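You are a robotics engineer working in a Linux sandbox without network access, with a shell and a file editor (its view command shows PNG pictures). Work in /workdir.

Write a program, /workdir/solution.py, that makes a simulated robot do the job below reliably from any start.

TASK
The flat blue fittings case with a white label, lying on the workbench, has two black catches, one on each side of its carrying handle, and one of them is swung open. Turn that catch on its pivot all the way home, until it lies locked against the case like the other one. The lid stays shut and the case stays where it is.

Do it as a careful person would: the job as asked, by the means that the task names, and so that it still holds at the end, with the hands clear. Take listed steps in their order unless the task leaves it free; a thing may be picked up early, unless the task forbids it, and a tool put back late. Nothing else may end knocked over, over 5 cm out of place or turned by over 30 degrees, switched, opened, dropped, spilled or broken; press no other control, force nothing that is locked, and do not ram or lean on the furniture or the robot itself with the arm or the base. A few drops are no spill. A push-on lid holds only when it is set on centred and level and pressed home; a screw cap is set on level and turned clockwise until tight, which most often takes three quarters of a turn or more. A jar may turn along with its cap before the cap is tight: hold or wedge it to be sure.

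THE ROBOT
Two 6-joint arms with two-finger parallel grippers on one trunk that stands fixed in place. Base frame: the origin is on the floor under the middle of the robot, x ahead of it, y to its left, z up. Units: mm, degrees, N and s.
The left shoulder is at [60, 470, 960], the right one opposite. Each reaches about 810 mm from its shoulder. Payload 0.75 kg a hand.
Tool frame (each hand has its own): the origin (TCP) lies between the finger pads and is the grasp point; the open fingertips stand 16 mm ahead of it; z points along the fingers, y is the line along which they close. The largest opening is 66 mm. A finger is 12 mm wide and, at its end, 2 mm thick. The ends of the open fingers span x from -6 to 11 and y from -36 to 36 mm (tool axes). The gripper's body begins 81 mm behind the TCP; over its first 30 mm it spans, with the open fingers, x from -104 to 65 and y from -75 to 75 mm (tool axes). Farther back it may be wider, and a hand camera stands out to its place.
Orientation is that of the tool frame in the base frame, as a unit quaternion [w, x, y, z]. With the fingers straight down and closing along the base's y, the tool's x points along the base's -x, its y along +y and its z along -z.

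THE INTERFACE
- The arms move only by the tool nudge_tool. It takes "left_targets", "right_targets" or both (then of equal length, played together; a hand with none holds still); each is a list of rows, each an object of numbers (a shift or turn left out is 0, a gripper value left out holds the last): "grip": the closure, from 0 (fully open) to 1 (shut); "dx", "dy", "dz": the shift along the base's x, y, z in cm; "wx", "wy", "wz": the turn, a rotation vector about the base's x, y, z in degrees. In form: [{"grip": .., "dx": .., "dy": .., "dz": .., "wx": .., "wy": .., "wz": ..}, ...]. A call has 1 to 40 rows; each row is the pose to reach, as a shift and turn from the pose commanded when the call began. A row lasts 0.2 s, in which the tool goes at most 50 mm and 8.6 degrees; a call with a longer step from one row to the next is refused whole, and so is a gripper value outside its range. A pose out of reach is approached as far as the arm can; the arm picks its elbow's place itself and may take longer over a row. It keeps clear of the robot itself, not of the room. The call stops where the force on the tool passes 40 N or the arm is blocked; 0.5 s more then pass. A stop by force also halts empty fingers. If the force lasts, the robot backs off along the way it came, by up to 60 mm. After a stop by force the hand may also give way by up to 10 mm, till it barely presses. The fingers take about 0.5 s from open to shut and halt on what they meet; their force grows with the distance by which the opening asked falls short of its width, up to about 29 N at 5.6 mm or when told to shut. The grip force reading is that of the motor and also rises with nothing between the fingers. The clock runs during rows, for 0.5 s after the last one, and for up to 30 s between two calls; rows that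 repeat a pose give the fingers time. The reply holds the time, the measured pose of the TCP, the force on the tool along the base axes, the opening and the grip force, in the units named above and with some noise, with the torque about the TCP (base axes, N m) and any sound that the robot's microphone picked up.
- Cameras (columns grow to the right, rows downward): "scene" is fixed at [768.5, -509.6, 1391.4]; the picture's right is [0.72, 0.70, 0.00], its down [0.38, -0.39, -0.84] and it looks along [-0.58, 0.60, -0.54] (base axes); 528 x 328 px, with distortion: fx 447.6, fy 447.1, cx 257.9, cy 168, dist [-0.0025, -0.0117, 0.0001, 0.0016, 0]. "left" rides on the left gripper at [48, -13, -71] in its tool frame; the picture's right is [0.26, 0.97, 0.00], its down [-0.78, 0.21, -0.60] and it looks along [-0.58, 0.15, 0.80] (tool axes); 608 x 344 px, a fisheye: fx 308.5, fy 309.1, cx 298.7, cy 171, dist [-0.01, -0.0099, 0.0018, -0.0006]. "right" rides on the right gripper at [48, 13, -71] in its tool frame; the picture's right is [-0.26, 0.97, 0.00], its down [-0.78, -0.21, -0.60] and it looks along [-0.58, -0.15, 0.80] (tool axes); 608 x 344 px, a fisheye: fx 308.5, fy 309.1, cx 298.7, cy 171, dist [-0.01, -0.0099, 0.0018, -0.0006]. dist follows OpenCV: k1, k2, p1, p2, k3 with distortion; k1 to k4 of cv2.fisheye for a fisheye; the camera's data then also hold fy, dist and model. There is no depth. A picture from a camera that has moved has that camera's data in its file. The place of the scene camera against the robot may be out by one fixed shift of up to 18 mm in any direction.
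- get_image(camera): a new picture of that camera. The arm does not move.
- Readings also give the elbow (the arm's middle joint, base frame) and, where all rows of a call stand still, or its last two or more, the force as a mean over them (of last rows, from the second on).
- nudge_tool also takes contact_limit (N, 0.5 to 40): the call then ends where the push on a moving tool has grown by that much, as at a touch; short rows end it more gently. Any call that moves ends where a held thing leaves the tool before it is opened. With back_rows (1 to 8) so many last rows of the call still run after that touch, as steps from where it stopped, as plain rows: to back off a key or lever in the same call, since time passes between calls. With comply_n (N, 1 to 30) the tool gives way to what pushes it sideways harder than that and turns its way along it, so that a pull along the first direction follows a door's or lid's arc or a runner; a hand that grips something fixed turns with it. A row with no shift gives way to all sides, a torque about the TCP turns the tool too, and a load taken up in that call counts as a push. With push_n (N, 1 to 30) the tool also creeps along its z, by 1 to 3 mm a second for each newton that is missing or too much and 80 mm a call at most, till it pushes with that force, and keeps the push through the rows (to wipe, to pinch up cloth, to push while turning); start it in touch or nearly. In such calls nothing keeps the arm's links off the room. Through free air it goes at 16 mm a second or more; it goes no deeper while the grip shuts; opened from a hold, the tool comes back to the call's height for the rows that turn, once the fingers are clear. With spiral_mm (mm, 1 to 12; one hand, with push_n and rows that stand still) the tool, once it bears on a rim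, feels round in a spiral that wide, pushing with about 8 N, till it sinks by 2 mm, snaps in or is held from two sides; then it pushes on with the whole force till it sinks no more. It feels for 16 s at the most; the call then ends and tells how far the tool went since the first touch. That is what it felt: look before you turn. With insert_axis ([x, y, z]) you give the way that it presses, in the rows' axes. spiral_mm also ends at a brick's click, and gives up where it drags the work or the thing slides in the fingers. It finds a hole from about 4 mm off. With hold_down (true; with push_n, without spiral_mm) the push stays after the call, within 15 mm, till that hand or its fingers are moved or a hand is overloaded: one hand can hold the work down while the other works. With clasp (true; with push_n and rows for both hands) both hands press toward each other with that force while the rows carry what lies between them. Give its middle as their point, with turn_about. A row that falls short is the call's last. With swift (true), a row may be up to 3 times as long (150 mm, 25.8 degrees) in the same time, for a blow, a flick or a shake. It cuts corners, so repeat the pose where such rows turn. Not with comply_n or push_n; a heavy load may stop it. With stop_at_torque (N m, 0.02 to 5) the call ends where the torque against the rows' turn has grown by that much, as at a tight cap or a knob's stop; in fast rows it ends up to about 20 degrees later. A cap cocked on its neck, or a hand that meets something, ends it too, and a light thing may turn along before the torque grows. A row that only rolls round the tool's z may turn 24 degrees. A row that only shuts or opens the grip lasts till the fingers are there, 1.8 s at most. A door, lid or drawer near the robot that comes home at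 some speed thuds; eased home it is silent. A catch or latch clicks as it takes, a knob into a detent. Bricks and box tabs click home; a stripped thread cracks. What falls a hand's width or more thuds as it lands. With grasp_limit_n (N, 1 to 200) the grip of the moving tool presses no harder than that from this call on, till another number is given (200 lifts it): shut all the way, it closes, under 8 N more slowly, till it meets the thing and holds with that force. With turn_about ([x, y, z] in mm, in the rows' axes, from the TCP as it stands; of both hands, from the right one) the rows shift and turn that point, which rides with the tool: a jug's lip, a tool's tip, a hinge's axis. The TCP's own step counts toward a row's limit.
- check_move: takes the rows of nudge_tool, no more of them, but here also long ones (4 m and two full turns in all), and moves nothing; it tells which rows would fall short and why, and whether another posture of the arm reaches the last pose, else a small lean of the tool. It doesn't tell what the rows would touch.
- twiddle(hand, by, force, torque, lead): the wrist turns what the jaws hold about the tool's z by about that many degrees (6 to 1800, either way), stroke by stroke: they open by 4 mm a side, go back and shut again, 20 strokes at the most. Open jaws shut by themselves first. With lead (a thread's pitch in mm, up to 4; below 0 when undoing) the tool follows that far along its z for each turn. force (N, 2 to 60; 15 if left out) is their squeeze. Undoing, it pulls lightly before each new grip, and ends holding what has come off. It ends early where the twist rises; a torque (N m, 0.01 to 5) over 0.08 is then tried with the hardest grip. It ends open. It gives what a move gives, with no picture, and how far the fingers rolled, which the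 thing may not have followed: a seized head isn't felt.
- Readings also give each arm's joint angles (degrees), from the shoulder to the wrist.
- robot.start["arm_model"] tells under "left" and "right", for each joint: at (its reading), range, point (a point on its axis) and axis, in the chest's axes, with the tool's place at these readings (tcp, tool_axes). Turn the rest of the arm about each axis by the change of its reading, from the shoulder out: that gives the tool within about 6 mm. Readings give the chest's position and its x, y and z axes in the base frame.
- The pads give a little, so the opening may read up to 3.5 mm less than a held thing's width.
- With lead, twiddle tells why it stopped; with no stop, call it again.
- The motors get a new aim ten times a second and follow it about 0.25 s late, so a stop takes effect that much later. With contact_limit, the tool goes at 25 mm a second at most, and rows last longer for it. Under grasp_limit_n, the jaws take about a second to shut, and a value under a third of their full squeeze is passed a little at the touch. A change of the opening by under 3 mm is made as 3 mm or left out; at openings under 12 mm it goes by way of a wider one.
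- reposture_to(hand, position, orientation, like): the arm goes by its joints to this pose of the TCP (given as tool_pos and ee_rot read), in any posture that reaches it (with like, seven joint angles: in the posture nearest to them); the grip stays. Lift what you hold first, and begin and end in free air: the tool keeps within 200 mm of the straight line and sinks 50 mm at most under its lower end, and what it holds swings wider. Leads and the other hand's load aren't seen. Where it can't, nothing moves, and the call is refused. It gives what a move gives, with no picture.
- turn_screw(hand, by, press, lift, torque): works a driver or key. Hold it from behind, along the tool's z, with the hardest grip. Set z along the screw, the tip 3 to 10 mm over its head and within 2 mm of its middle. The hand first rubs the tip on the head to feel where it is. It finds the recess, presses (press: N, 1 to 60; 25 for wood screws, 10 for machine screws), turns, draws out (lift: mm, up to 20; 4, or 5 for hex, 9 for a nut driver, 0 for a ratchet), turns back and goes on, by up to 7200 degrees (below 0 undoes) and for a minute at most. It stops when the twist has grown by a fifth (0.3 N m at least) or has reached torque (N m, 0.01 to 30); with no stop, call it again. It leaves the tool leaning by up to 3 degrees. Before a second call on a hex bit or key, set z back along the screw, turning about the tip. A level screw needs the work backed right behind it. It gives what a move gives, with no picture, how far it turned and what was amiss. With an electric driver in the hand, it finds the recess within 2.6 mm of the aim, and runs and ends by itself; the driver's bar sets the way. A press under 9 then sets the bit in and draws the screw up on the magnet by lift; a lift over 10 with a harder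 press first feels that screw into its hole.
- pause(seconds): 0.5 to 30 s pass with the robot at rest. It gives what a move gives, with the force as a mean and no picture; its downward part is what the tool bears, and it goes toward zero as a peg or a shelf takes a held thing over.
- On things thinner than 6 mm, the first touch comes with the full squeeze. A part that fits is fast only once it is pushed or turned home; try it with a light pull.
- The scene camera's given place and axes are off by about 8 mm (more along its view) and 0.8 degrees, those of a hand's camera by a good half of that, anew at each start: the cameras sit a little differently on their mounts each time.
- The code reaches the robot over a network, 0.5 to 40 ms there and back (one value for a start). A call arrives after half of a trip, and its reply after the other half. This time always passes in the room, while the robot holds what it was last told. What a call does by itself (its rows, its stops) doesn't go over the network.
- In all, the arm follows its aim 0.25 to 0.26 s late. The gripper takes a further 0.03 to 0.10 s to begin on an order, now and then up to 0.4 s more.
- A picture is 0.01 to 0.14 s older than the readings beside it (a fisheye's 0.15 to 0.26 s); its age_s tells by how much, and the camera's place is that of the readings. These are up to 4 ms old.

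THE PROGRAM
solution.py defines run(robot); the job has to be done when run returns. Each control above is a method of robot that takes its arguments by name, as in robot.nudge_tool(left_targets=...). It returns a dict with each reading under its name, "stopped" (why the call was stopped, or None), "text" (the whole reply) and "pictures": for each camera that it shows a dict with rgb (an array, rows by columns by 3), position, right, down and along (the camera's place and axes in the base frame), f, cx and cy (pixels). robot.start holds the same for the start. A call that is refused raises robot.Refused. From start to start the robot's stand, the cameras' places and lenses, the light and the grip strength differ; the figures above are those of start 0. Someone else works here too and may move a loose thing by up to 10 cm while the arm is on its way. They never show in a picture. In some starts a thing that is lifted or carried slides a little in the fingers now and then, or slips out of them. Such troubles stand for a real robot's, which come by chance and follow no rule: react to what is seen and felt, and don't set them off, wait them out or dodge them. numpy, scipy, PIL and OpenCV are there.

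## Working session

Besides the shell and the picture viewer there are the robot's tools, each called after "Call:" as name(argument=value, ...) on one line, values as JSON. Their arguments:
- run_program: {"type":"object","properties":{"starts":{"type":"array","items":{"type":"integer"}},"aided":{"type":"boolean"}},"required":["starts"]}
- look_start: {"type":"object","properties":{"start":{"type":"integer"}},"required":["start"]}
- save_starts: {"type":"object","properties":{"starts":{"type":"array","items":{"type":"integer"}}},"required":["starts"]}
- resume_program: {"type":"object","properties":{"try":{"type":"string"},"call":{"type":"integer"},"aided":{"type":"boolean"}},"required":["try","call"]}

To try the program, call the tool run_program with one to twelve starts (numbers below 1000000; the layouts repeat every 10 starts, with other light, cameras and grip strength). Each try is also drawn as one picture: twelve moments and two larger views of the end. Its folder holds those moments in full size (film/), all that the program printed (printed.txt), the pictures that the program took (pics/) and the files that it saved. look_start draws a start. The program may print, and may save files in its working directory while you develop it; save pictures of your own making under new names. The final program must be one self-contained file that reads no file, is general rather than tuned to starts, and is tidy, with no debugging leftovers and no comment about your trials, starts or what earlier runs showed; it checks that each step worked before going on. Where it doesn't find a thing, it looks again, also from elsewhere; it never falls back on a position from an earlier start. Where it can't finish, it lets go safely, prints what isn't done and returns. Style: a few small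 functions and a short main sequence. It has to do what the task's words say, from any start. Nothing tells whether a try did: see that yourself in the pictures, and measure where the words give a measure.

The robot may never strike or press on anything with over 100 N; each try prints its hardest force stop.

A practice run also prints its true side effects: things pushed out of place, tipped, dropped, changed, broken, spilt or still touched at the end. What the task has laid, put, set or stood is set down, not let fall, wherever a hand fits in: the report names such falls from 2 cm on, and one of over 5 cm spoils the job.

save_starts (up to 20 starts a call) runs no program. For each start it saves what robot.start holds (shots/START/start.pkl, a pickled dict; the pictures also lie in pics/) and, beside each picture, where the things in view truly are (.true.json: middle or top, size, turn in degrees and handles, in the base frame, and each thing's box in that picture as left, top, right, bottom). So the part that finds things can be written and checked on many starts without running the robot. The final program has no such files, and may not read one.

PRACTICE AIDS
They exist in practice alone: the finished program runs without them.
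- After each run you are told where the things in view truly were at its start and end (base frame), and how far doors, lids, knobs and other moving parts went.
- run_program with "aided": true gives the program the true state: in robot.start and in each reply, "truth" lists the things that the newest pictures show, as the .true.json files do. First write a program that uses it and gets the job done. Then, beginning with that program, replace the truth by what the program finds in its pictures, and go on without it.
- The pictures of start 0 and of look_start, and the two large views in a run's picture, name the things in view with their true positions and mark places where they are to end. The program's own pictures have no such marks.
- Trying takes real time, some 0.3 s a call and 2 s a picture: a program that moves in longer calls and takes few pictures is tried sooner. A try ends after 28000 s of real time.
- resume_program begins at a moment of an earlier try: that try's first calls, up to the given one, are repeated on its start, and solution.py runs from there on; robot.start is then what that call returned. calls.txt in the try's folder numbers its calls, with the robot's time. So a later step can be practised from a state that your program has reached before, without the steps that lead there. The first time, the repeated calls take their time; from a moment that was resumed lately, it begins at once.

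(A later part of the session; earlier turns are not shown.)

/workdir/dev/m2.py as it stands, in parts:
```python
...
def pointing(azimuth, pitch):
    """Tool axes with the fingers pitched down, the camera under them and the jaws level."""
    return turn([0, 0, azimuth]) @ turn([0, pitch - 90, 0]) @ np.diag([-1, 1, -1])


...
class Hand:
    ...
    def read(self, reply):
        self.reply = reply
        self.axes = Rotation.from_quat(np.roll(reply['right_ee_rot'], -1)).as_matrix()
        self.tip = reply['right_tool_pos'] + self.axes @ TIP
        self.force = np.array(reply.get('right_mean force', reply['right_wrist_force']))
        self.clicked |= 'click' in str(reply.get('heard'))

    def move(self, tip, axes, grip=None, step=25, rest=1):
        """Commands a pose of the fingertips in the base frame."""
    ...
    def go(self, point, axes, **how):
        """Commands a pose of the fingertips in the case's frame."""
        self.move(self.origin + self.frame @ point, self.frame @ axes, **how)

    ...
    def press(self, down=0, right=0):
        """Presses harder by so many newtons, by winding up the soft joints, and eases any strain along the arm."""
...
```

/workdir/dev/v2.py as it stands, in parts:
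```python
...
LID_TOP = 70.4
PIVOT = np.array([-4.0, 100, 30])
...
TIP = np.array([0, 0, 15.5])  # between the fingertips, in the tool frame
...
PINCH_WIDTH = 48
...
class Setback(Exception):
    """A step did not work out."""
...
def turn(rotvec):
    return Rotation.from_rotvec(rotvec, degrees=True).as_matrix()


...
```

View /workdir/runs/021_start0/film.png

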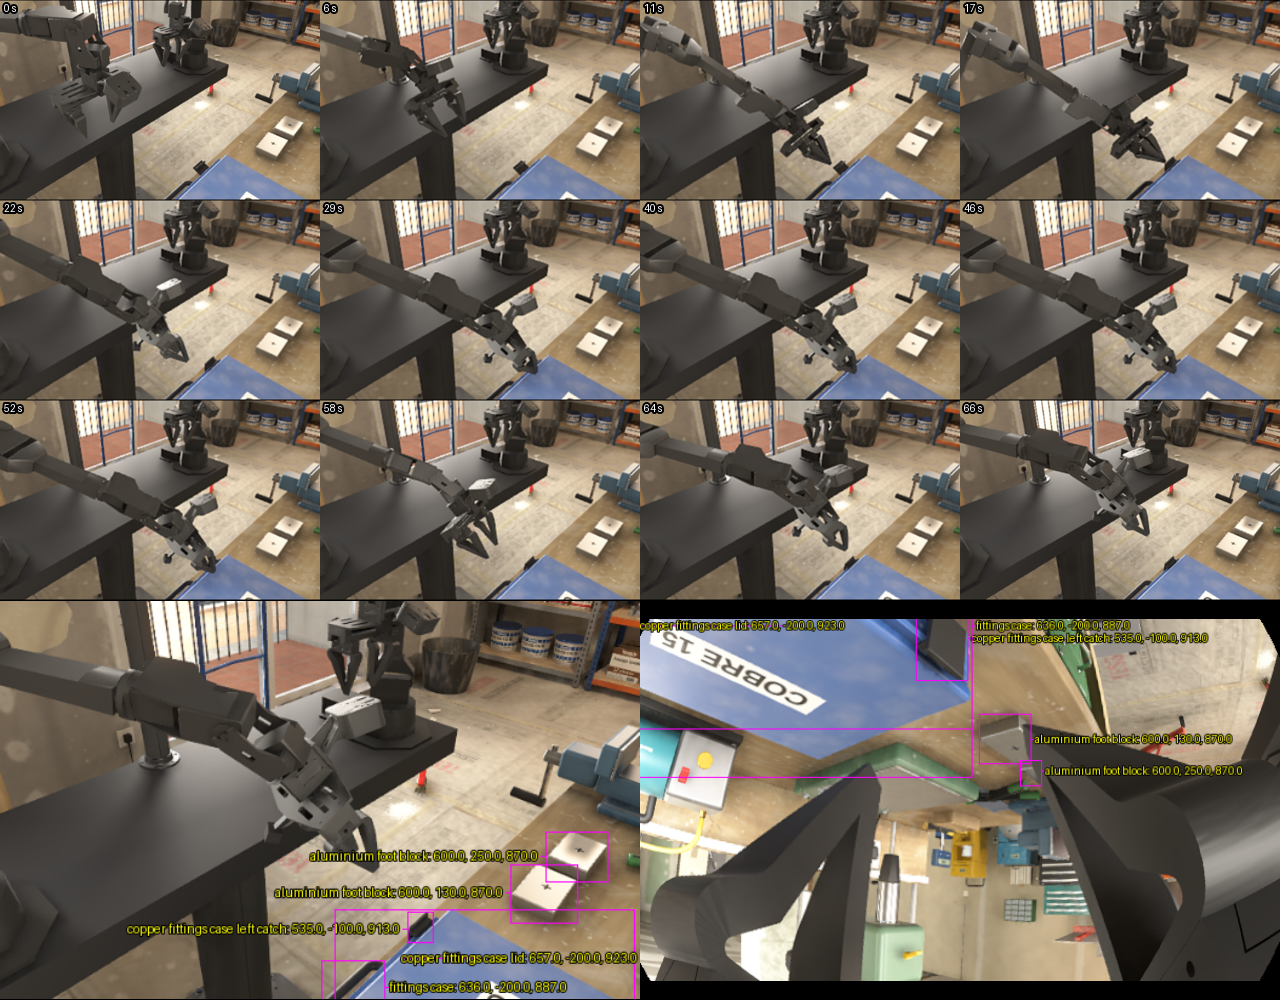

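```bash
cd /workdir; cat runs/021_start0/full.txt | cut -c1-170; cat dev/po.py; cat shots/0/pics/000_scene.true.json | head -80
```

```text
      0.0  rtz [ 0 -1 -1] w 66.0 0.0 tq 0.02 roll 0.0 | 70.0 ([638.0, -200.0], -90.0)  
      3.1  rtz [-14  -2 -10] w 66.0 0.0 tq -0.02 roll 0.1 | 70.0 ([638.0, -200.0], -90.0)  
  LOOK [([], 0.89)] tip [-218.2    2.3  242.1] diff [-218.2    2.3  242.1] true 70.0
      6.2 [-170.2   18.4  136.2] rtz [1 0 6] w 66.0 0.2 tq 0.05 roll 4.7 | 70.0 ([638.0, -200.0], -90.0)  
  LOOK [([70, 0], 0.81), ([0, 0], 0.72), ([70, 0], 0.61)] tip [-173.1   11.9  131.3] diff [-2.9 -6.6 -4.9] true 70.0
swing_up
      8.5 [-97.6  88.7  52.4] rtz [-13  -4   3] w 66.0 0.0 tq 0.07 roll -0.6 | 70.0 ([638.0, -200.0], -90.0)  
  LOOK [([70, 0], 0.91)] tip [-91.   79.6  52.9] diff [ 6.6 -9.1  0.5] true 70.0
     10.2 [-79.   94.8  37.2] rtz [-14  -3   4] w 0.0 22.3 tq -0.00 roll 0.2 | 70.0 ([638.0, -200.0], -90.0)  
     11.3 [-65.3  95.8  32. ] rtz [-13  -3   5] w 0.0 22.3 tq 0.04 roll 0.8 | 70.0 ([638.0, -200.0], -90.0)  
  LOOK [([70, 0], 0.9)] tip [-63.6  95.1  33. ] diff [ 1.7 -0.7  1. ] true 70.0
     12.6 [-54.   99.5  25.1] rtz [-15  -3   5] w 0.0 21.8 tq 0.07 roll 0.6 | 70.0 ([638.0, -200.0], -90.0)  
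     13.7 [-43.  100.   20.6] rtz [-14  -3   5] w 0.0 22.0 tq 0.09 roll 0.6 | 70.0 ([638.0, -200.0], -90.0)  
     14.8 [-37.2 101.8  33.7] rtz [-7 -1  5] w 0.0 22.2 tq 0.05 roll 0.5 | 57.2 ([638.0, -200.0], -90.0)  
     16.0 [-31.4 100.   47.8] rtz [-13  -4   3] w 0.0 22.0 tq -0.02 roll 0.9 | 33.8 ([638.0, -200.0], -90.0)  
     17.1 [-25.4 101.2  64.3] rtz [-14  -4   5] w 0.0 21.7 tq 0.01 roll 0.7 | 5.5 ([638.0, -200.0], -90.0)  
     18.0 [-23.5  99.4  67. ] rtz [-13  -2   5] w 0.0 21.8 tq 0.05 roll 0.6 | 5.5 ([638.0, -200.0], -90.0)  
inspect
     19.8 [-78.1  31.8 104.6] rtz [  0   0 -10] w 0.0 21.7 tq -0.05 roll 6.1 | 5.5 ([638.0, -200.0], -90.0)  
     22.1 [-53.1  42.9  94.8] rtz [-16   3  -2] w 47.8 0.2 tq -0.04 roll 45.9 | 5.5 ([638.0, -200.0], -90.0)  
  LOOK [([5.5, 0], 0.79), ([30, 0], 0.57), ([70, 0], 0.34)] tip [-51.4  42.8 105.7] diff [ 1.7 -0.1 10.9] true 5.5
     23.8 [-19.3  74.4  79.5] rtz [-19   1  -2] w 47.8 0.1 tq -0.04 roll -1.0 | 5.5 ([638.0, -200.0], -90.0)  
  LOOK [([5.5, 0], 0.77), ([0, 0], 0.71)] tip [-20.3  75.   78.7] diff [-1.1  0.6 -0.9] true 5.5
pinch_home
     25.3 [-6.6 86.2 71.3] rtz [-18   1   0] w 47.8 0.1 tq -0.07 roll 0.0 | 5.5 ([639.0, -199.0], -90.0)  
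     26.7 [-3.7 88.8 71.2] rtz [-10   0  10] w 47.8 0.1 tq -0.10 roll 0.0 | 5.5 ([640.0, -199.0], -91.0)  
     28.6 [-3.6 88.8 70.6] rtz [-6  0 16] w 48.6 1.8 tq -0.27 roll 1.1 | 5.5 ([640.0, -198.0], -91.0)  
     30.5 [-4.3 88.5 69.9] rtz [-2  0 20] w 49.4 4.7 tq -0.39 roll 2.3 | 5.5 ([640.0, -198.0], -91.0)  
     32.3 [-4.4 88.2 69.7] rtz [ 5  0 27] w 49.9 6.1 tq -0.56 roll 2.5 | 5.5 ([640.0, -198.0], -91.0)  
     33.0 [-3.5 87.3 70.2] rtz [ 5 -1 28] w 46.3 6.9 tq -0.57 roll 2.7 | 5.5 ([640.0, -198.0], -91.0)  
     34.0 [-2.9 86.5 70.9] rtz [ 0 -1 25] w 42.9 6.7 tq -0.51 roll 2.5 | 5.5 ([639.0, -199.0], -90.0)  
     35.0 [-1.7 85.8 71.1] rtz [12 -3 30] w 39.5 8.1 tq -0.53 roll 2.6 | 5.4 ([639.0, -199.0], -90.0)  
     40.5 [-1.8 85.5 71.2] rtz [ 1 -2 26] w 38.7 14.3 tq -0.61 roll 2.6 | 4.9 ([638.0, -199.0], -90.0)  
     46.0 [-2.  85.3 71.3] rtz [11 -2 31] w 37.2 24.0 tq -0.74 roll 2.9 | 4.0 ([638.0, -199.0], -90.0)  
     46.8 [-2.  85.3 71.4] rtz [ 7 -3 31] w 37.2 24.1 tq -0.99 roll 2.9 | 4.0 ([638.0, -199.0], -90.0)  
     47.5 [-1.8 85.4 71.4] rtz [ 8 -3 32] w 36.9 23.2 tq -1.15 roll 3.9 | 3.7 ([638.0, -199.0], -90.0)  
     48.2 [-1.8 85.6 71.6] rtz [ 7 -4 32] w 36.9 24.0 tq -1.25 roll 4.2 | 3.6 ([638.0, -199.0], -90.0)  
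     49.0 [-2.  85.6 72.1] rtz [-6 -3 27] w 37.2 24.3 tq -1.26 roll 4.2 | 3.6 ([638.0, -199.0], -90.0)  
     49.7 [-2.1 85.8 72.4] rtz [ 9 -4 32] w 37.2 24.5 tq -1.33 roll 4.2 | 3.4 ([638.0, -199.0], -90.0)  
     51.0 [-1.3 85.9 73.3] rtz [ 2 -3 27] w 35.6 17.4 tq -1.03 roll 2.8 | -0.0 ([638.0, -199.0], -90.0)  click
     51.9 [-1.7 84.9 72.3] rtz [ 4 -2 33] w 33.3 11.0 tq -0.24 roll 10.0 | -0.0 ([638.0, -199.0], -90.0)  
let_go
     52.8 [-6.4 87.8 69.7] rtz [-3 -1 32] w 49.1 2.4 tq -0.33 roll 1.6 | 0.0 ([640.0, -199.0], -91.0)  
     54.8 [ -8.4  88.  122.9] rtz [14  0 -3] w 48.4 0.1 tq -0.03 roll 1.6 | 0.0 ([636.0, -200.0], -90.0)  
     55.9 [-44.6  67.4 153.4] rtz [21 -3  2] w 48.4 0.0 tq -0.01 roll -0.1 | 0.0 ([636.0, -200.0], -90.0)  
inspect
     58.2 [-71.8  28.4 112.7] rtz [16  0 -2] w 48.4 0.2 tq 0.01 roll -47.7 | 0.0 ([636.0, -200.0], -90.0)  
     60.6 [-54.3  44.2  95. ] rtz [-15   3  -2] w 48.4 0.1 tq -0.07 roll 46.0 | 0.0 ([636.0, -200.0], -90.0)  
  LOOK [([5.5, 0], 0.68), ([30, 0], 0.6), ([70, 0], 0.53)] tip [-48.3  46.9  91.5] diff [ 6.   2.7 -3.5] true 0.0
     62.0 [-18.7  73.1  79.8] rtz [-18   0  -2] w 48.4 0.1 tq 0.04 roll -0.4 | 0.0 ([636.0, -200.0], -90.0)  
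  LOOK [([5.5, 0], 0.62), ([0, 0], 0.77)] tip [-21.5  71.4  82.8] diff [-2.8 -1.7  3. ] true 0.0
let_go
     62.9 [-21.4  71.6  83. ] rtz [-17   1  -2] w 48.4 0.0 tq 0.04 roll -0.1 | 0.0 ([636.0, -200.0], -90.0)  
     64.5 [-25.8  71.2 136.6] rtz [ 0  1 -9] w 48.4 0.0 tq 0.03 roll -0.3 | 0.0 ([636.0, -200.0], -90.0)  
     65.6 [-63.2  51.4 167.8] rtz [20 -2  2] w 48.4 0.1 tq 0.06 roll -0.3 | 0.0 ([636.0, -200.0], -90.0)  
import sys; sys.path.insert(0,'dev')
from arm import *
np.set_printoptions(precision=0,suppress=True,linewidth=200)
def turn(v): return Ro.from_rotvec(v,degrees=True).as_matrix()
def pointing(az,pitch,roll=0): return turn([0,0,az])@turn([0,pitch-90,0])@np.diag([-1.,1,-1])@turn([0,0,roll])
st=pickle.load(open('shots/4/start.pkl','rb')); am=st['arm_model']
print(am['right']['range'])
def path(side,O,poses):
    m=am[side]; q=np.array(st[side+'_joint angles']); p,R,_=fk(m,q)
    for tip,o in poses:
        R1=pointing(*o); p1=np.array(O)+tip-15.5*R1[:,2]; w=Ro.from_matrix(R1@R.T).as_rotvec(); lo=99; Q=[]
        for k in np.linspace(0,1,20): q=ik(m,q,p+k*(p1-p),Ro.from_rotvec(k*w).as_matrix()@R); Q.append(q)
        p,R=p1,R1; Q=np.array(Q); J=fk(m,q)[2]
        r=(p1-m['point'][0])*[1,1,0]; r/=np.linalg.norm(r)
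        fr=abs(np.linalg.inv(J.T)[:3].T@r)@[.0,2.03,1.15,0,0,0]
        print(side,tip,o,'q',q[J6],'minq5 %.0f'%abs(Q[:,5]).min(),'maxq4 %.0f q6 %.0f'%(abs(Q[:,4]).max(),abs(Q[:,6]).max()),'rad fric %.1f'%fr)
if __name__=='__main__':
  for O in ([600,-150,860],[550,-200,860]):
    for az,p,ro,y in ((15,36,100,20),(10,36,100,20),(15,40,100,20),(15,36,-100,20),(15,52,0,20),(5,52,0,0),(10,30,100,40)):
        path('right',O,[([-25,100,68],(5,22,0)),([25,y,80],(az,p,ro))][:])
    for o in ((-30,28,0),(-20,20,0),(-25,15,0),(-35,10,0),(-30,40,0)):
        path('left',O,[([-100,150,120],(-20,35,0)),([-18,100,65],o)])
{"time_s": 0.0, "things": [{"name": "copper fittings case left catch", "centre": [521.0, -100.0, 890.0], "handles": [[505.0, -100.0, 895.0]], "moves": "turns", "axis": [0.0, -1.0, 0.0], "pivot": [546.0, -100.0, 890.0], "now": 70.0, "shut_open": [0.0, 70.0], "box": [318, 263, 344, 288]}, {"name": "copper fittings case right catch", "centre": [538.0, -300.0, 913.0], "handles": [[537.0, -300.0, 930.0]], "moves": "turns", "axis": [0.0, -1.0, 0.0], "pivot": [546.0, -300.0, 890.0], "now": 0.0, "shut_open": [0.0, 70.0]}, {"name": "copper fittings case lid", "centre": [658.0, -200.0, 923.0], "handles": [[544.0, -200.0, 920.0]], "moves": "turns", "axis": [0.0, 1.0, 0.0], "pivot": [773.0, -200.0, 916.0], "now": -0.0, "shut_open": [0.0, 110.0], "box": [278, 255, 521, 337]}, {"name": "fittings case", "centre": [638.0, -200.0, 887.0], "size": [300.0, 265.0, 55.0], "yaw": -90.0, "tilt": 0, "foot_top_z": [860.0, 915.0], "handles": [[515.0, -200.0, 888.0]], "box": [266, 297, 319, 337]}, {"name": "second clamp jaw", "centre": [641.0, -437.0, 871.0], "handles": [[589.0, -423.0, 870.0]], "moves": "turns", "axis": [-0.01, 0.0, 1.0], "pivot": [660.0, -450.0, 871.0], "now": -0.0, "shut_open":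 [0.0, 36.0]}, {"name": "spring clamp", "centre": [649.0, -466.0, 870.0], "size": [151.0, 49.0, 21.0], "yaw": 2.0, "tilt": 1, "foot_top_z": [859.0, 882.0]}, {"name": "aluminium foot block", "centre": [600.0, 130.0, 870.0], "size": [90.0, 60.0, 20.0], "yaw": -87.0, "tilt": 0, "foot_top_z": [860.0, 880.0], "box": [421, 217, 476, 265]}, {"name": "third clamp jaw", "centre": [653.0, -529.0, 871.0], "handles": [[603.0, -508.0, 870.0]], "moves": "turns", "axis": [-0.01, 0.0, 1.0], "pivot": [670.0, -545.0, 871.0], "now": -0.0, "shut_open": [0.0, 36.0]}, {"name": "spring clamp", "centre": [657.0, -559.0, 870.0], "size": [151.0, 49.0, 21.0], "yaw": -6.0, "tilt": 1, "foot_top_z": [859.0, 882.0]}, {"name": "aluminium foot block", "centre": [600.0, 250.0, 870.0], "size": [90.0, 60.0, 20.0], "yaw": -89.0, "tilt": 0, "foot_top_z": [860.0, 880.0], "box": [450, 190, 501, 231]}]}
```

```bash
cd /workdir; for r in 017_start4 018_start0 019_start0 019_start3 020_start0 020_start4; do echo == $r; ls runs/$r | tr '\n' ' '; echo; if [ -f runs/$r/full.txt ]; then awk '/pinch_home/{p=1} /inspect/{p=0} p' runs/$r/full.txt | cut -c1-150 | head -40; else tail -25 runs/$r/printed.txt | cut -c1-190; fi; done
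```

```text
== 017_start4
calls.txt film film.png log.pkl pics printed.txt solution.py 
r 28.2 [29.8 21.8 74.7] lag [ 3.  0. 23.] rtz [ 2.  -0.1 11.7] o 5.0 5.5 ([688.0, -150.0], -90.0)  
r 30.0 [29.8 21.7 74.6] lag [ 7.  0. 39.] rtz [-3.1 -0.4 16. ] o 5.0 5.5 ([688.0, -150.0], -90.0)  
r 31.9 [29.6 21.5 74.6] lag [13.  1. 56.] rtz [ 6.5  0.1 23. ] o 5.0 5.5 ([688.0, -150.0], -90.0)  
r 33.6 [29.6 21.4 74.3] lag [16.  0. 70.] rtz [ 6.8 -0.4 28.4] o 6.0 5.5 ([688.0, -150.0], -90.0)  
r 35.4 [29.8 21.5 74.3] lag [ 13. -12.  67.] rtz [-0.4 -2.6 29. ] o 4.0 5.5 ([688.0, -150.0], -90.0)  
r 36.9 [29.8 21.7 74.3] lag [ 13. -24.  67.] rtz [-6.2 -9.2 27.8] o 5.0 5.5 ([688.0, -150.0], -90.0)  
mount [ 45.4  -9.3 -65.7] 0.780859541059037
  LOOK left 268 374 tip in case [-129.4  153.3  112.5] diff to expected [-19.7 -15.6   3.4] origin [ 620.8 -123.3  854.4] rot [-3.   3.3  3.4]
mount [ 45.4  -9.3 -65.7] 0.8001318735813877
  LOOK left 325 464 tip in case [-73.9 133.6  87.3] diff to expected [1.4 2.8 0.2] origin [ 619.6 -126.1  854.2] rot [-3.2  3.5  3.4]
l 45.0 [-54.7 120.4  76.2] lag [-4.  0. -4.] rtz [-15.    0.9   5.6] o 30.0 5.5 ([688.0, -149.0], -90.0)  
l 46.3 [-36.5 108.1  71.7] lag [-4. -0. -3.] rtz [-16.6  -0.3   5.9] o 31.0 5.5 ([688.0, -149.0], -90.0)  
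  LOOK left 400 505 tip in case [-35.1 110.2  70.7] diff to expected [ 1.4  2.2 -1. ] origin [ 617.9 -128.6  855.1] rot [-3.4  3.6  3.1]
l 47.8 [-23.2  99.5  62.6] lag [-4. -1. -4.] rtz [-18.9   0.7   6. ] o 31.0 5.5 ([688.0, -149.0], -90.0)  
  LOOK left 394 542 tip in case [-21.6 100.4  62.3] diff to expected [ 1.5  0.9 -0.2] origin [ 616.3 -129.6  855.3] rot [-3.6  3.5  3.1]
l 48.8 [-20.5  97.9  61. ] lag [-4. -3. -5.] rtz [-19.8   0.2   6.5] o 30.0 5.3 ([688.0, -149.0], -90.0)  
l 50.4 [-20.3  97.4  61.4] lag [ -3. -14.  -6.] rtz [-20.1  -1.7   5.8] o 29.0 5.1 ([688.0, -149.0], -90.0)  
l 51.9 [-20.1  98.   60.1] lag [ -3. -24.  -8.] rtz [-19.3  -4.    5.3] o 30.0 4.8 ([688.0, -149.0], -90.0)  
l 53.4 [-19.5  98.5  60.2] lag [ -3. -34.  -9.] rtz [-8.  -9.7  3.3] o 28.0 4.4 ([688.0, -149.0], -90.0)  
l 55.0 [-14.6 102.9  60.9] lag [ -2. -39.  -9.] rtz [-14.1  -9.9   4.2] o 28.0 4.4 ([690.0, -150.0], -92.0)  
l 56.5 [ 18.9 137.8  62.9] lag [-3. -1. -7.] rtz [-17.9   1.8   4.6] o 31.0 5.5 ([698.0, -155.0], -96.0)  
l 57.5 [  2.2 143.1  32.2] lag [ -4.   2. -31.] rtz [22.6 -3.5 -9.5] o 29.0 5.5 ([698.0, -155.0], -96.0)  
l 58.6 [-28.4 158.8  52.8] lag [ -2.   0. -27.] rtz [20.8 -1.  -8. ] o 30.0 5.5 ([698.0, -155.0], -96.0)  
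  LOOK left 346 491 tip in case [-53.3 151.1  53.5] diff to expected [-24.9  -7.7   0.7] origin [ 630.  -124.   854.4] rot [-3.6  2.9 -1.5]
r 60.2 [24.7 20.1 79.5] lag [ -5.   1. -25.] rtz [-6.6 -1.2 -7.5] o 20.0 5.5 ([698.0, -155.0], -96.0)  
== 018_start0
calls.txt film film.png log.pkl pics printed.txt solution.py 
  LOOK 385 491 tip [-130.6   70.2  121.4] diff [-7.5  1.3 -4.2] rot [-0.8 -2.2 -1.1]
  LOOK 481 555 tip [-97.4  86.3  55.3] diff [ 0.2 -3.4  0.6] rot [-0.1 -3.  -1. ]
  LOOK 434 485 tip [-64.3  96.9  31.2] diff [ 1.  -0.  -1.2] rot [-0.3 -3.1 -0.8]
T [ -3.6 100.6  66.5] P [-22.7 108.4  59. ]
23.1 [-31.9  76.  103.7] lag [-2.  2. -3.] rtz [-19.   1.  -2.] w 44.5 0.0 5.5 ([638.0, -200.0], -90.0)  
  LOOK 239 276 tip [-28.1  73.5 114.8] diff [ 3.9 -2.5 11.1] rot [-1.1  0.8  0.4]
24.4 [-15.9  90.   78. ] lag [-7. -2. -5.] rtz [-19.   2.  -1.] w 44.5 0.0 5.5 ([638.0, -200.0], -90.0)  
  LOOK 240 297 tip [-15.1  90.1  78.6] diff [0.8 0.1 0.6] rot [-1.1  1.1  0.6]
25.4 [ -3.9 100.   71.3] lag [-7. -2. -4.] rtz [-19.  -0.  -2.] w 44.5 0.1 5.5 ([638.0, -200.0], -90.0)  
26.4 [ -2.5 101.3  70.4] lag [-6. -2.  0.] rtz [-19.  -1.   3.] w 44.5 0.1 5.5 ([638.0, -200.0], -90.0)  
27.3 [ -0.7 102.5  70.3] lag [-3. -2.  5.] rtz [-7.  0.  6.] w 44.5 0.8 5.5 ([638.0, -199.0], -90.0)  
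28.2 [  0.9 104.2  70.2] lag [-1. -2. 10.] rtz [ 0. -2. 10.] w 44.7 0.4 5.5 ([639.0, -199.0], -90.0)  
29.9 [  1.2 104.5  69.7] lag [ 4. -2. 24.] rtz [-12.  -1.  13.] w 45.0 1.2 5.5 ([639.0, -199.0], -90.0)  
32.1 [  0.4 103.9  69. ] lag [13. -2. 43.] rtz [ 2. -0. 20.] w 46.3 5.4 5.5 ([639.0, -199.0], -90.0)  
33.8 [  0.  103.8  68.7] lag [17. -2. 56.] rtz [ 9. -1. 27.] w 46.8 6.6 5.5 ([639.0, -199.0], -90.0)  
35.3 [  0.7 103.2  69.1] lag [17. -3. 56.] rtz [ 8. -1. 25.] w 43.7 8.6 5.4 ([638.0, -199.0], -90.0)  
40.8 [  0.7 103.   69.2] lag [17. -3. 56.] rtz [ 8. -1. 26.] w 43.2 15.9 4.9 ([638.0, -199.0], -90.0)  
46.3 [  0.4 102.9  69.4] lag [17. -3. 57.] rtz [10. -2. 28.] w 41.6 24.3 4.2 ([638.0, -199.0], -90.0)  
51.9 [  0.2 102.8  69.5] lag [17. -3. 57.] rtz [ 8. -2. 28.] w 41.3 23.4 4.3 ([638.0, -199.0], -90.0)  
57.4 [  0.3 102.6  69.3] lag [17. -3. 56.] rtz [ 5. -2. 27.] w 41.3 23.5 4.2 ([638.0, -199.0], -90.0)  
58.6 [ -1.1 103.5  68.9] lag [16. -1. 56.] rtz [ 1. -0. 26.] w 46.5 6.8 5.5 ([639.0, -199.0], -90.0)  
60.4 [-11.6  98.5  87.5] lag [ -4.   3. -26.] rtz [-2.  0. -9.] w 44.2 0.0 5.5 ([633.0, -201.0], -89.0)  
  LOOK 216 299 tip [ -3.7 102.1  87.1] diff [ 7.9  3.5 -0.4] rot [-0.2 -0.2  0. ]
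== 019_start0
calls.txt film film.png log.pkl pics printed.txt solution.py 
  LOOK 385 491 tip [-131.1   69.4  121.1] diff [-7.5  0.6 -4. ] rot [-0.9 -2.3 -1.1]
  LOOK 479 553 tip [-98.1  87.4  54.2] diff [ 0.4 -2.5 -0.2] rot [-0.3 -2.8 -0.9]
  LOOK 426 488 tip [-65.6  97.7  31.6] diff [ 0.7 -0.4 -0.6] rot [-0.3 -3.1 -0.8]
T [ -3.1 100.2  70.7] P [-22.3 107.9  67. ]
22.9 [-32.2  74.1 108. ] lag [-4.  2. -3.] rtz [-18.   3.  -3.] w 41.6 0.2 5.5 ([639.0, -200.0], -90.0)  
  LOOK 216 234 tip [-28.1  70.2 119.5] diff [ 4.1 -3.9 11.5] rot [-1.   0.9  0.5]
24.2 [-14.3  91.   83.2] lag [-5. -1. -4.] rtz [-20.   1.  -2.] w 41.6 0.1 5.5 ([639.0, -200.0], -90.0)  
  LOOK 229 263 tip [-14.1  92.3  82.9] diff [ 0.2  1.4 -0.3] rot [-1.1  0.9  0.6]
25.3 [-5.6 97.9 74.8] lag [-6. -1. -3.] rtz [-20.   1.  -2.] w 41.6 0.0 5.5 ([639.0, -200.0], -90.0)  
35.3 [ -3.4 100.4  72.5] lag [21.  0. 68.] rtz [-1.  2. 29.] w 43.7 6.3 5.5 ([639.0, -199.0], -91.0)  
36.0 [-2.5 99.8 72.6] lag [21. -1. 68.] rtz [11. -0. 32.] w 40.8 5.5 5.5 ([639.0, -199.0], -90.0)  
36.9 [-1.9 99.4 72.7] lag [22. -1. 68.] rtz [ 7. -0. 31.] w 39.0 11.1 5.1 ([639.0, -199.0], -90.0)  
42.5 [-2.3 99.  72.8] lag [21. -1. 68.] rtz [ 4. -0. 31.] w 37.7 14.5 4.7 ([639.0, -200.0], -90.0)  
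43.3 [ -3.9 100.5  72.3] lag [0. 0. 0.] rtz [ 9. -1. 33.] w 46.3 0.0 5.5 ([640.0, -200.0], -91.0) stopped in row 1 (ri 
44.3 [ -2.5 100.1  73.4] lag [ 1. -1.  1.] rtz [-3.  1. -1.] w 42.1 0.1 5.5 ([640.0, -200.0], -91.0)  
45.4 [-1.6 98.8 99.8] lag [ -0.  -2. -19.] rtz [-2. -0. -9.] w 42.1 0.1 5.5 ([640.0, -200.0], -91.0)  
  LOOK 206 280 tip [ -0.9  98.4 101.6] diff [ 0.7 -0.5  1.7] rot [-0.  -0.1 -1.6]
== 019_start3
calls.txt film film.png log.pkl pics printed.txt solution.py 
  LOOK 329 447 tip [-142.7   84.9  124.4] diff [-17.   13.8  -1.4] rot [-1.5 -1.1 -3.8]
  LOOK 454 540 tip [-99.5  87.3  50.9] diff [-1.4 -5.2 -5. ] rot [ 0.2 -2.5 -3.3]
  LOOK 314 343 tip [-64.   95.5  32.1] diff [ 1.3 -1.3  0.4] rot [-0.4 -2.6 -3.4]
T [ -3.1 100.2  70.7] P [-22.3 107.9  67. ]
23.8 [-32.8  74.4 109.7] lag [-4.  2. -1.] rtz [-17.   3.  -3.] w 41.6 0.0 5.4 ([638.0, -200.0], -90.0)  
  LOOK 178 185 tip [-18.9  60.5 126.6] diff [ 13.9 -14.   16.9] rot [-1.4  4.1  0.5]
25.3 [-12.9  92.9  85.7] lag [-3. -1. -1.] rtz [-21.   2.  -1.] w 41.6 0.1 5.4 ([638.0, -200.0], -90.0)  
  LOOK 224 246 tip [-12.6  95.1  83.4] diff [ 0.2  2.1 -2.3] rot [-1.8  4.1  1.3]
26.4 [-8.5 98.2 74. ] lag [-5.  1. -2.] rtz [-20.   3.   1.] w 41.6 0.0 5.4 ([638.0, -200.0], -90.0)  
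27.3 [-3.7 99.5 74.3] lag [-4.  1. -2.] rtz [-20.   3.  -1.] w 41.6 0.0 5.4 ([638.0, -200.0], -90.0)  
34.6 [ -1.7 100.2  72.9] lag [14.  3. 49.] rtz [15.  0. 28.] w 42.7 3.0 5.4 ([639.0, -200.0], -90.0)  
35.9 [-1.2 99.6 73. ] lag [14.  2. 50.] rtz [12.  1. 26.] w 40.1 4.6 5.4 ([638.0, -200.0], -90.0)  
37.3 [-1.  99.3 73.1] lag [15.  2. 50.] rtz [15.  0. 26.] w 39.2 10.9 4.6 ([638.0, -200.0], -90.0)  
38.8 [-0.7 98.6 73.6] lag [14.  1. 50.] rtz [15. -0. 27.] w 34.0 6.8 -0.0 ([638.0, -200.0], -90.0)  click
39.7 [ -3.3 100.   72.8] lag [13.  4. 49.] rtz [14.  0. 29.] w 42.8 2.9 0.0 ([639.0, -200.0], -90.0)  
41.2 [-6.9 99.9 90. ] lag [ -3.   2. -28.] rtz [-3.  1. -8.] w 42.1 0.1 0.0 ([637.0, -201.0], -90.0)  
  LOOK 212 215 tip [ -4.1 102.9  89.5] diff [ 2.7  3.  -0.5] rot [-2.1  4.2  1.6]
== 020_start0
calls.txt film film.png full.txt log.pkl pics printed.txt solution.py 
pinch_home
     26.4 [-5.6 85.8 71.4] rtz [-19   2   1] w 47.8 0.0 | 5.5 ([639.0, -199.0], -91.0)  
     27.7 [-3.1 88.1 71.1] rtz [-5 -1 10] w 47.8 0.1 | 5.5 ([640.0, -199.0], -91.0)  
     29.6 [-3.4 88.2 70.6] rtz [-10  -1  13] w 48.9 2.4 | 5.5 ([640.0, -199.0], -91.0)  
     31.6 [-3.8 87.5 70. ] rtz [ 0 -1 20] w 49.4 3.9 | 5.5 ([640.0, -199.0], -91.0)  
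     33.1 [-4.  87.4 70. ] rtz [ 2  0 26] w 49.7 5.5 | 5.5 ([640.0, -199.0], -91.0)  
     34.6 [-3.8 87.1 69.8] rtz [-5  3 24] w 49.1 3.7 | 5.5 ([640.0, -199.0], -91.0)  
     35.6 [-2.8 86.  70.1] rtz [-1  1 25] w 46.0 5.0 | 5.5 ([639.0, -199.0], -91.0)  
     36.3 [-1.9 85.2 70.4] rtz [-1  1 25] w 42.9 5.8 | 5.5 ([639.0, -199.0], -91.0)  
     37.2 [-1.1 84.7 71.1] rtz [-2  1 25] w 39.8 8.1 | 5.2 ([639.0, -199.0], -90.0)  
     42.8 [-0.8 84.6 71.1] rtz [ 2  0 28] w 39.0 16.9 | 4.5 ([639.0, -199.0], -90.0)  
     48.3 [-0.9 84.4 71.2] rtz [ 8  0 29] w 37.7 24.8 | 3.8 ([639.0, -199.0], -90.0)  
     53.9 [-0.9 84.3 71.2] rtz [ 3  0 28] w 37.7 25.0 | 3.8 ([639.0, -199.0], -90.0)  
     55.9 [-1.3 84.2 71.4] rtz [-13   5  27] w 35.6 24.9 | 3.5 ([639.0, -199.0], -90.0)  
     57.4 [-1.2 84.  71.1] rtz [14  5 35] w 35.4 24.4 | 3.7 ([639.0, -199.0], -90.0)  
let_go
     58.4 [-3.3 84.2 69.2] rtz [ 9  7 33] w 48.6 1.4 | 5.5 ([642.0, -201.0], -91.0)  
     60.3 [ -6.8  82.2 121.9] rtz [-1  0 -9] w 48.4 0.1 | 5.5 ([638.0, -208.0], -90.0)  
     61.4 [-43.7  65.3 149.7] rtz [21 -2  3] w 48.4 0.1 | 5.5 ([638.0, -208.0], -90.0)  
pinch_home
     84.8 [-6.6 87.1 71.5] rtz [-20   1   1] w 48.1 0.1 | 5.5 ([639.0, -208.0], -90.0)  
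     86.1 [-3.2 89.3 71. ] rtz [-7  0  9] w 48.1 0.1 | 5.5 ([640.0, -207.0], -90.0)  
     88.0 [-3.5 89.5 70.5] rtz [-7  1 13] w 48.9 3.3 | 5.5 ([640.0, -207.0], -90.0)  
     90.0 [-3.7 89.1 70. ] rtz [ 9 -1 23] w 49.4 4.0 | 5.5 ([640.0, -207.0], -90.0)  
     91.5 [-3.5 88.8 69.8] rtz [-4  3 18] w 48.9 2.3 | 5.5 ([640.0, -207.0], -90.0)  
     92.4 [-2.4 88.1 70.5] rtz [-4  3 19] w 44.7 2.6 | 5.5 ([640.0, -207.0], -90.0)  
     93.3 [-1.5 87.2 70.8] rtz [-2  2 19] w 42.1 4.1 | 5.5 ([640.0, -207.0], -90.0)  
     94.3 [-0.9 86.5 71.1] rtz [-1  2 20] w 39.3 5.9 | 5.3 ([639.0, -207.0], -90.0)  
     99.8 [-0.7 86.3 71.2] rtz [ 8  1 23] w 38.5 14.6 | 4.6 ([639.0, -207.0], -90.0)  
    105.3 [-0.9 86.3 71.4] rtz [ 0  1 22] w 36.4 17.9 | 4.1 ([639.0, -207.0], -90.0)  
    110.9 [-1.2 86.3 71.6] rtz [-1  1 22] w 34.6 23.9 | 3.6 ([639.0, -207.0], -90.0)  
    112.2 [-1.2 86.4 71.5] rtz [ 9  3 27] w 34.3 22.5 | 3.7 ([639.0, -207.0], -90.0)  
    113.8 [-0.3 86.  71.6] rtz [-4  7 22] w 33.0 19.0 | 3.8 ([640.0, -208.0], -90.0)  
let_go
    114.7 [ 1.7 83.1 69.4] rtz [-5  6 19] w 48.1 0.2 | 5.5 ([648.0, -215.0], -91.0)  
    116.4 [  0.3  79.9 123.9] rtz [-1 -1 -9] w 48.1 0.2 | 5.5 ([647.0, -219.0], -90.0)  
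    117.6 [-38.8  62.4 148.8] rtz [21 -2  2] w 48.1 0.2 | 5.5 ([647.0, -219.0], -90.0)  
pinch_home
    141.3 [-4.3 86.3 70.9] rtz [-19   0   0] w 48.1 0.1 | 5.5 ([649.0, -218.0], -91.0)  
    142.6 [-1.5 88.5 70.7] rtz [-2 -1 10] w 48.1 0.0 | 5.5 ([649.0, -217.0], -91.0)  
== 020_start4
calls.txt film film.png full.txt log.pkl pics printed.txt solution.py 
pinch_home
     25.9 [-5.3 86.7 71. ] rtz [-27   0  -2] w 47.5 0.0 | 5.5 ([689.0, -149.0], -91.0)  
     27.3 [-3.1 88.7 70.7] rtz [ 4  0 11] w 47.5 0.0 | 5.5 ([689.0, -149.0], -91.0)  
     29.0 [-2.7 88.9 70.1] rtz [-9  0 14] w 47.9 0.5 | 5.5 ([690.0, -149.0], -91.0)  
     31.1 [-3.2 88.8 69.5] rtz [-3  0 19] w 48.5 2.9 | 5.5 ([690.0, -149.0], -91.0)  
     33.1 [-4.  88.5 69.2] rtz [-13   1  21] w 49.5 5.4 | 5.5 ([690.0, -149.0], -91.0)  
     34.6 [-3.9 88.1 68.7] rtz [-3  4 25] w 49.2 3.9 | 5.5 ([689.0, -149.0], -91.0)  
     35.5 [-3.1 87.  69. ] rtz [ 0  3 26] w 45.9 5.1 | 5.5 ([689.0, -149.0], -91.0)  
     36.5 [-2.3 85.7 69.4] rtz [-10   3  23] w 42.2 6.0 | 5.5 ([688.0, -150.0], -90.0)  
     37.2 [-1.6 84.7 69.8] rtz [ 5  2 29] w 39.6 6.5 | 5.4 ([688.0, -150.0], -90.0)  
     42.8 [-1.4 84.6 69.9] rtz [ 5  2 29] w 38.9 13.8 | 4.7 ([688.0, -150.0], -90.0)  
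     48.3 [-1.2 84.3 70. ] rtz [ 4  2 29] w 38.0 24.5 | 3.8 ([688.0, -150.0], -90.0)  
     53.8 [-1.3 84.4 69.9] rtz [ 4  2 29] w 37.6 24.2 | 3.8 ([688.0, -150.0], -90.0)  
     55.4 [-1.5 84.2 69.9] rtz [-13   5  25] w 37.3 23.2 | 3.8 ([688.0, -150.0], -90.0)  
     57.6 [-1.7 83.3 69.7] rtz [ 4  7 30] w 36.0 24.1 | 3.6 ([688.0, -150.0], -90.0)  
let_go
     58.5 [-3.7 83.1 68. ] rtz [ 6  8 31] w 48.2 0.9 | 5.5 ([691.0, -153.0], -91.0)  
     60.7 [ -3.8  78.9 138.5] rtz [-13   0  -3] w 47.9 0.2 | 5.5 ([689.0, -165.0], -89.0)  
     61.8 [-42.5  62.1 145.9] rtz [29 -2  5] w 47.9 0.0 | 5.5 ([689.0, -165.0], -89.0)  
pinch_home
     84.7 [-4.8 87.6 71.3] rtz [-26   0   0] w 47.9 0.0 | 5.5 ([690.0, -164.0], -90.0)  
     86.0 [-2.4 88.9 71. ] rtz [ 4 -1 12] w 47.9 0.1 | 5.5 ([690.0, -164.0], -90.0)  
     87.7 [-2.  89.5 70.4] rtz [-6  0 14] w 48.2 1.1 | 5.5 ([690.0, -163.0], -90.0)  
     89.7 [-2.9 89.2 69.7] rtz [-4  0 18] w 49.2 3.0 | 5.5 ([690.0, -163.0], -90.0)  
     91.6 [-3.5 89.1 69.4] rtz [-13   1  21] w 49.8 5.7 | 5.5 ([690.0, -163.0], -90.0)  
     93.2 [-4.5 87.6 69.1] rtz [-15   5  22] w 49.5 4.2 | 5.5 ([689.0, -164.0], -89.0)  
     94.1 [-3.  86.4 69.4] rtz [ 0  2 28] w 45.2 4.6 | 5.5 ([689.0, -164.0], -89.0)  
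     95.0 [-2.1 85.9 69.7] rtz [ 3  1 28] w 42.2 6.2 | 5.5 ([689.0, -164.0], -89.0)  
     96.0 [-1.3 85.2 70.2] rtz [-1  2 26] w 39.9 7.2 | 5.4 ([688.0, -165.0], -89.0)  
    101.5 [-1.1 84.8 70.4] rtz [-4  2 26] w 38.9 15.8 | 4.6 ([688.0, -165.0], -89.0)  
    107.0 [-1.  84.6 70.2] rtz [-2  1 27] w 38.0 23.9 | 3.8 ([688.0, -165.0], -89.0)  
    112.6 [-1.1 84.5 70.2] rtz [ 0  1 28] w 38.0 23.9 | 3.8 ([688.0, -165.0], -89.0)  
    114.2 [-0.8 84.  71.1] rtz [13  3 32] w 38.6 3.3 | 5.2 ([690.0, -166.0], -89.0) stopped in row 5 (right hand): the force on the tool passed its li
let_go
    114.9 [-1.6 83.8 70.6] rtz [-7  0 -2] w 47.5 0.1 | 5.5 ([690.0, -166.0], -89.0)  
    116.4 [  0.2  84.1 136.2] rtz [-10   1  -8] w 47.5 0.0 | 5.5 ([690.0, -166.0], -89.0)  
    117.6 [-37.7  65.7 158.7] rtz [27 -1  6] w 47.5 0.1 | 5.5 ([690.0, -166.0], -89.0)  
    121.1 [-263.7 -120.8  250.4] rtz [14  1  7] w 65.7 0.1 | 5.5 None  
  LOOK [([], np.float64(0.23))] tip [-263.7 -120.8  250.4] diff [0. 0. 0.] true 5.5
let_go
```

```bash
cd /workdir; cat > dev/e1.py <<'EOF'

LOOKOUTS = LOOKOUTS[:1]
HOLD = 21
ROLL0, AZ, PITCH, MIX, STEPS = -20, 47, 51, 0.5, np.arange(2, 17, 2)
def pinch_pose(side):
    axes = pointing(AZ, PITCH) @ turn([0, 0, ROLL0])
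    pad = np.array([6, -PINCH_WIDTH / 2, 16])
    return [16, side * PIVOT[1] - 25, LID_TOP] - axes @ (pad - TIP), axes

def pinch_home(hand, side):
    place, axes = pinch_pose(side)
    hand.clicked = False
    hand.go(place + [1, 1, 3], axes, step=8)
    hand.go(place + [1, 1, -8], axes, step=4)
    for _ in range(6):
        if hand.force[2] < HOLD - 2:
            hand.press(down=min(5, HOLD - hand.force[2]))
    if hand.force[2] < HOLD - 6 or np.abs((hand.tip - hand.origin) @ hand.frame - place).max() > 8:
        raise Setback('the finger did not come down on the lid')
    held = hand.aim_axes
    axis = held[:, 2] * [1 - MIX, 1 - MIX, 1]; axis /= np.linalg.norm(axis)
    for roll in STEPS:
        if not hand.clicked:
            hand.move(hand.aim, turn(roll * axis) @ held, grip=1 - 27 / 66, rest=0)
    hand.move(hand.aim, held, rest=0)
EOF
cat > dev/mk.sh <<'EOF'
#!/bin/sh
cd /workdir; cat dev/v2.py dev/m2.py "$@" dev/hook.py > solution.py; python -c "import ast;ast.parse(open('solution.py').read())"
EOF
cat > dev/p.sh <<'EOF'
#!/bin/sh
# pinch part of runs
cd /workdir; for r in "$@"; do echo == $r; awk '/pinch_home/{p=1} /inspect/{p=0} p' $r/full.txt | sed 's/\.0,/,/g; s/\.0\]/]/g; s/\.0)/)/; s/  */ /g' | cut -c1-120; done
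EOF
chmod +x dev/*.sh; dev/mk.sh dev/e1.py
```

```text
(no output)
```

Call:
run_program(starts=[4,0], aided=true)

```text
start 4: the program ran to its end; ended at 48 s after 39 calls; force stops 0; side effects: none; picture: runs/022_start4/film.png
truly, at the start (base frame, mm): copper fittings case left catch middle [571.0, -50.0, 890.0], turned to 70.0 degrees (shut 0.0, open 70.0); copper fittings case right catch middle [588.0, -250.0, 913.0], turned to 0.0 degrees (shut 0.0, open 70.0); copper fittings case lid middle [708.0, -150.0, 923.0], turned to -0.0 degrees (shut 0.0, open 110.0); fittings case middle [687.0, -150.0, 887.0], turned -90.0 degrees; second clamp jaw middle [691.0, -387.0, 871.0], turned to -0.0 degrees (shut 0.0, open 36.0); aluminium foot block middle [650.0, 180.0, 870.0], turned -87.0 degrees; spring clamp middle [699.0, -416.0, 870.0], turned 2.0 degrees
truly, at the end (base frame, mm): copper fittings case left catch middle [583.0, -52.0, 913.0], turned to 0.0 degrees (shut 0.0, open 70.0); copper fittings case right catch middle [586.0, -252.0, 913.0], turned to 0.0 degrees (shut 0.0, open 70.0); copper fittings case lid middle [705.0, -151.0, 923.0], turned to -0.0 degrees (shut 0.0, open 110.0); fittings case middle [684.0, -151.0, 887.0], turned -89.0 degrees; aluminium foot block middle [650.0, 180.0, 870.0], turned -87.0 degrees; second clamp jaw middle [691.0, -387.0, 871.0], turned to -0.0 degrees (shut 0.0, open 36.0); spring clamp middle [699.0, -416.0, 870.0], turned 2.0 degrees; spring clamp middle [873.0, -20.0, 870.0], turned -85.0 degrees; first clamp jaw middle [902.0, -11.0, 871.0], turned to -0.0 degrees (shut 0.0, open 36.0); third clamp jaw middle [703.0, -480.0, 871.0], turned to -0.0 degrees (shut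 0.0, open 36.0)
truly, parts that move: copper fittings case left catch turns from 0 (shut) to 70 (open) degrees: 70 at the start, -0 to 70 on the way, 0 at the end; copper fittings case right catch turns from 0 (shut) to 70 (open) degrees: 0 at the start, 0 to 0 on the way, 0 at the end; copper fittings case lid turns from 0 (shut) to 110 (open) degrees: -0 at the start, -0 to -0 on the way, -0 at the end; second clamp jaw turns from 0 (shut) to 36 (open) degrees: -0 at the start, -0 to -0 on the way, -0 at the end; first clamp jaw turns from 0 (shut) to 36 (open) degrees: -0 at the start, -0 to -0 on the way, -0 at the end; second top drawer slides from 0 (shut) to 315 (open) mm: 0 at the start, 0 to 0 on the way, 0 at the end; third clamp jaw turns from 0 (shut) to 36 (open) degrees: -0 at the start, -0 to -0 on the way, -0 at the end; vacuum pump switch turns from 0 (shut) to 44 (open) degrees: -0 at the start, -0 to -0 on the way, -0 at the end
swing_up  18.0 [-25.2 100.1  67.7] rtz [-17  -4   5] w 0.0 20.6 tq 0.01 roll 0.8 | 5.5 ([688.0, -150.0], -90.0)  
 33.7 [-2.9 84.7 71.8] rtz [-14  -2  27] w 33.3 17.5 tq -0.77 roll 1.9 | -0.0 ([686.0, -149.0], -90.0)  click
The catch is locked.

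start 0: the program ran to its end; ended at 48 s after 39 calls; force stops 0; side effects: none; picture: runs/022_start0/film.png
truly, at the start (base frame, mm): copper fittings case left catch middle [521.0, -100.0, 890.0], turned to 70.0 degrees (shut 0.0, open 70.0); copper fittings case right catch middle [538.0, -300.0, 913.0], turned to 0.0 degrees (shut 0.0, open 70.0); copper fittings case lid middle [658.0, -200.0, 923.0], turned to -0.0 degrees (shut 0.0, open 110.0); fittings case middle [638.0, -200.0, 887.0], turned -90.0 degrees; second clamp jaw middle [641.0, -437.0, 871.0], turned to -0.0 degrees (shut 0.0, open 36.0); spring clamp middle [649.0, -466.0, 870.0], turned 2.0 degrees; aluminium foot block middle [600.0, 130.0, 870.0], turned -87.0 degrees; third clamp jaw middle [653.0, -529.0, 871.0], turned to -0.0 degrees (shut 0.0, open 36.0); spring clamp middle [657.0, -559.0, 870.0], turned -6.0 degrees; aluminium foot block middle [600.0, 250.0, 870.0], turned -89.0 degrees
truly, at the end (base frame, mm): copper fittings case left catch middle [536.0, -100.0, 913.0], turned to 0.0 degrees (shut 0.0, open 70.0); copper fittings case lid middle [657.0, -200.0, 923.0], turned to -0.0 degrees (shut 0.0, open 110.0); fittings case middle [637.0, -200.0, 887.0], turned -90.0 degrees; aluminium foot block middle [600.0, 130.0, 870.0], turned -87.0 degrees; spring clamp middle [823.0, -70.0, 870.0], turned -85.0 degrees; spring clamp middle [649.0, -466.0, 870.0], turned 2.0 degrees; first clamp jaw middle [852.0, -60.0, 871.0], turned to -0.0 degrees (shut 0.0, open 36.0); aluminium foot block middle [600.0, 250.0, 870.0], turned -89.0 degrees
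truly, parts that move: copper fittings case left catch turns from 0 (shut) to 70 (open) degrees: 70 at the start, -0 to 70 on the way, 0 at the end; copper fittings case right catch turns from 0 (shut) to 70 (open) degrees: 0 at the start, 0 to 0 on the way, 0 at the end; copper fittings case lid turns from 0 (shut) to 110 (open) degrees: -0 at the start, -0 to -0 on the way, -0 at the end; second clamp jaw turns from 0 (shut) to 36 (open) degrees: -0 at the start, -0 to -0 on the way, -0 at the end; third clamp jaw turns from 0 (shut) to 36 (open) degrees: -0 at the start, -0 to -0 on the way, -0 at the end; first clamp jaw turns from 0 (shut) to 36 (open) degrees: -0 at the start, -0 to -0 on the way, -0 at the end; second top drawer slides from 0 (shut) to 315 (open) mm: 0 at the start, 0 to 0 on the way, 0 at the end; vacuum pump switch turns from 0 (shut) to 44 (open) degrees: -0 at the start, -0 to -0 on the way, -0 at the end
swing_up  18.3 [-23.3  99.9  67.9] rtz [-14  -3   5] w 0.0 21.6 tq 0.06 roll 0.9 | 5.5 ([639.0, -200.0], -90.0)  
 33.1 [-2.2 86.1 73.2] rtz [ 5 -5 28] w 32.5 16.8 tq -0.86 roll 1.8 | -0.0 ([638.0, -198.0], -90.0)  click
The catch is locked.
```

```bash
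cd /workdir; dev/p.sh runs/022*
```

```text
== runs/022_start0
pinch_home
 25.7 [-6.3 86.4 72.7] rtz [-20 0 0] w 47.8 0.1 tq 0.05 roll 0.8 | 5.5 ([639, -199], -91) 
 27.1 [-3.3 88.6 72.3] rtz [-7 -1 10] w 47.8 0.0 tq -0.08 roll 0.0 | 5.5 ([640, -199], -91) 
 29.0 [-3.6 88.4 71.8] rtz [-13 0 13] w 48.4 1.6 tq -0.22 roll 1.3 | 5.5 ([640, -199], -91) 
 31.1 [-4.7 88.3 71.3] rtz [-4 0 19] w 49.7 5.1 tq -0.42 roll 2.2 | 5.5 ([640, -199], -91) 
 32.4 [-3.1 86.3 72.5] rtz [ 4 -4 26] w 34.6 23.0 tq -0.80 roll 1.8 | 3.5 ([638, -198], -90) 
 33.1 [-2.2 86.1 73.2] rtz [ 5 -5 28] w 32.5 16.8 tq -0.86 roll 1.8 | -0.0 ([638, -198], -90) click
 34.4 [-2.8 85.9 73.4] rtz [ 1 -3 25] w 31.7 13.0 tq -0.36 roll 5.2 | -0.0 ([638, -198], -90) 
let_go
 35.3 [-7.5 89.1 71.3] rtz [ 0 0 27] w 48.1 1.2 tq -0.27 roll 1.5 | 0.0 ([640, -198], -91) 
 37.2 [-10. 88.9 125.3] rtz [-1 0 -9] w 47.6 0.2 tq 0.06 roll 1.4 | 0.0 ([637, -200], -90) 
 38.4 [-46.8 67.6 153.4] rtz [22 -4 4] w 47.6 0.1 tq 0.00 roll -0.1 | 0.0 ([637, -200], -90) 
== runs/022_start4
pinch_home
 25.3 [-5.4 86.8 72.1] rtz [-28 0 -2] w 47.5 0.1 tq 0.05 roll 0.3 | 5.5 ([689, -149], -90) 
 26.6 [-2.6 88.9 71.9] rtz [ 6 -1 10] w 47.5 0.0 tq -0.09 roll -0.0 | 5.5 ([689, -149], -90) 
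 28.4 [-2.1 89.3 71.5] rtz [-21 1 11] w 47.5 0.0 tq -0.11 roll 0.1 | 5.5 ([689, -149], -91) 
 30.7 [-4. 88.4 70.8] rtz [-12 1 16] w 49.2 4.3 tq -0.31 roll 1.9 | 5.5 ([689, -149], -90) 
 32.8 [-5.3 87.4 70.3] rtz [-14 1 22] w 49.5 5.5 tq -0.48 roll 2.5 | 5.5 ([688, -150], -90) 
 33.7 [-2.9 84.7 71.8] rtz [-14 -2 27] w 33.3 17.5 tq -0.77 roll 1.9 | -0.0 ([686, -149], -90) click
 34.5 [-3.1 84.6 71.9] rtz [-11 0 26] w 33.0 16.1 tq -0.41 roll 3.7 | -0.0 ([686, -149], -90) 
let_go
 35.4 [-7.6 87.6 70.1] rtz [-12 1 29] w 48.5 1.0 tq -0.21 roll 1.9 | 0.0 ([687, -150], -90) 
 37.4 [ -8.9 86.6 145.6] rtz [-28 2 -8] w 48.2 0.0 tq 0.01 roll 2.0 | 0.0 ([684, -151], -89) 
 38.5 [-45.7 66.3 147.5] rtz [29 -2 6] w 48.2 0.0 tq -0.00 roll -0.5 | 0.0 ([684, -151], -89) 
```

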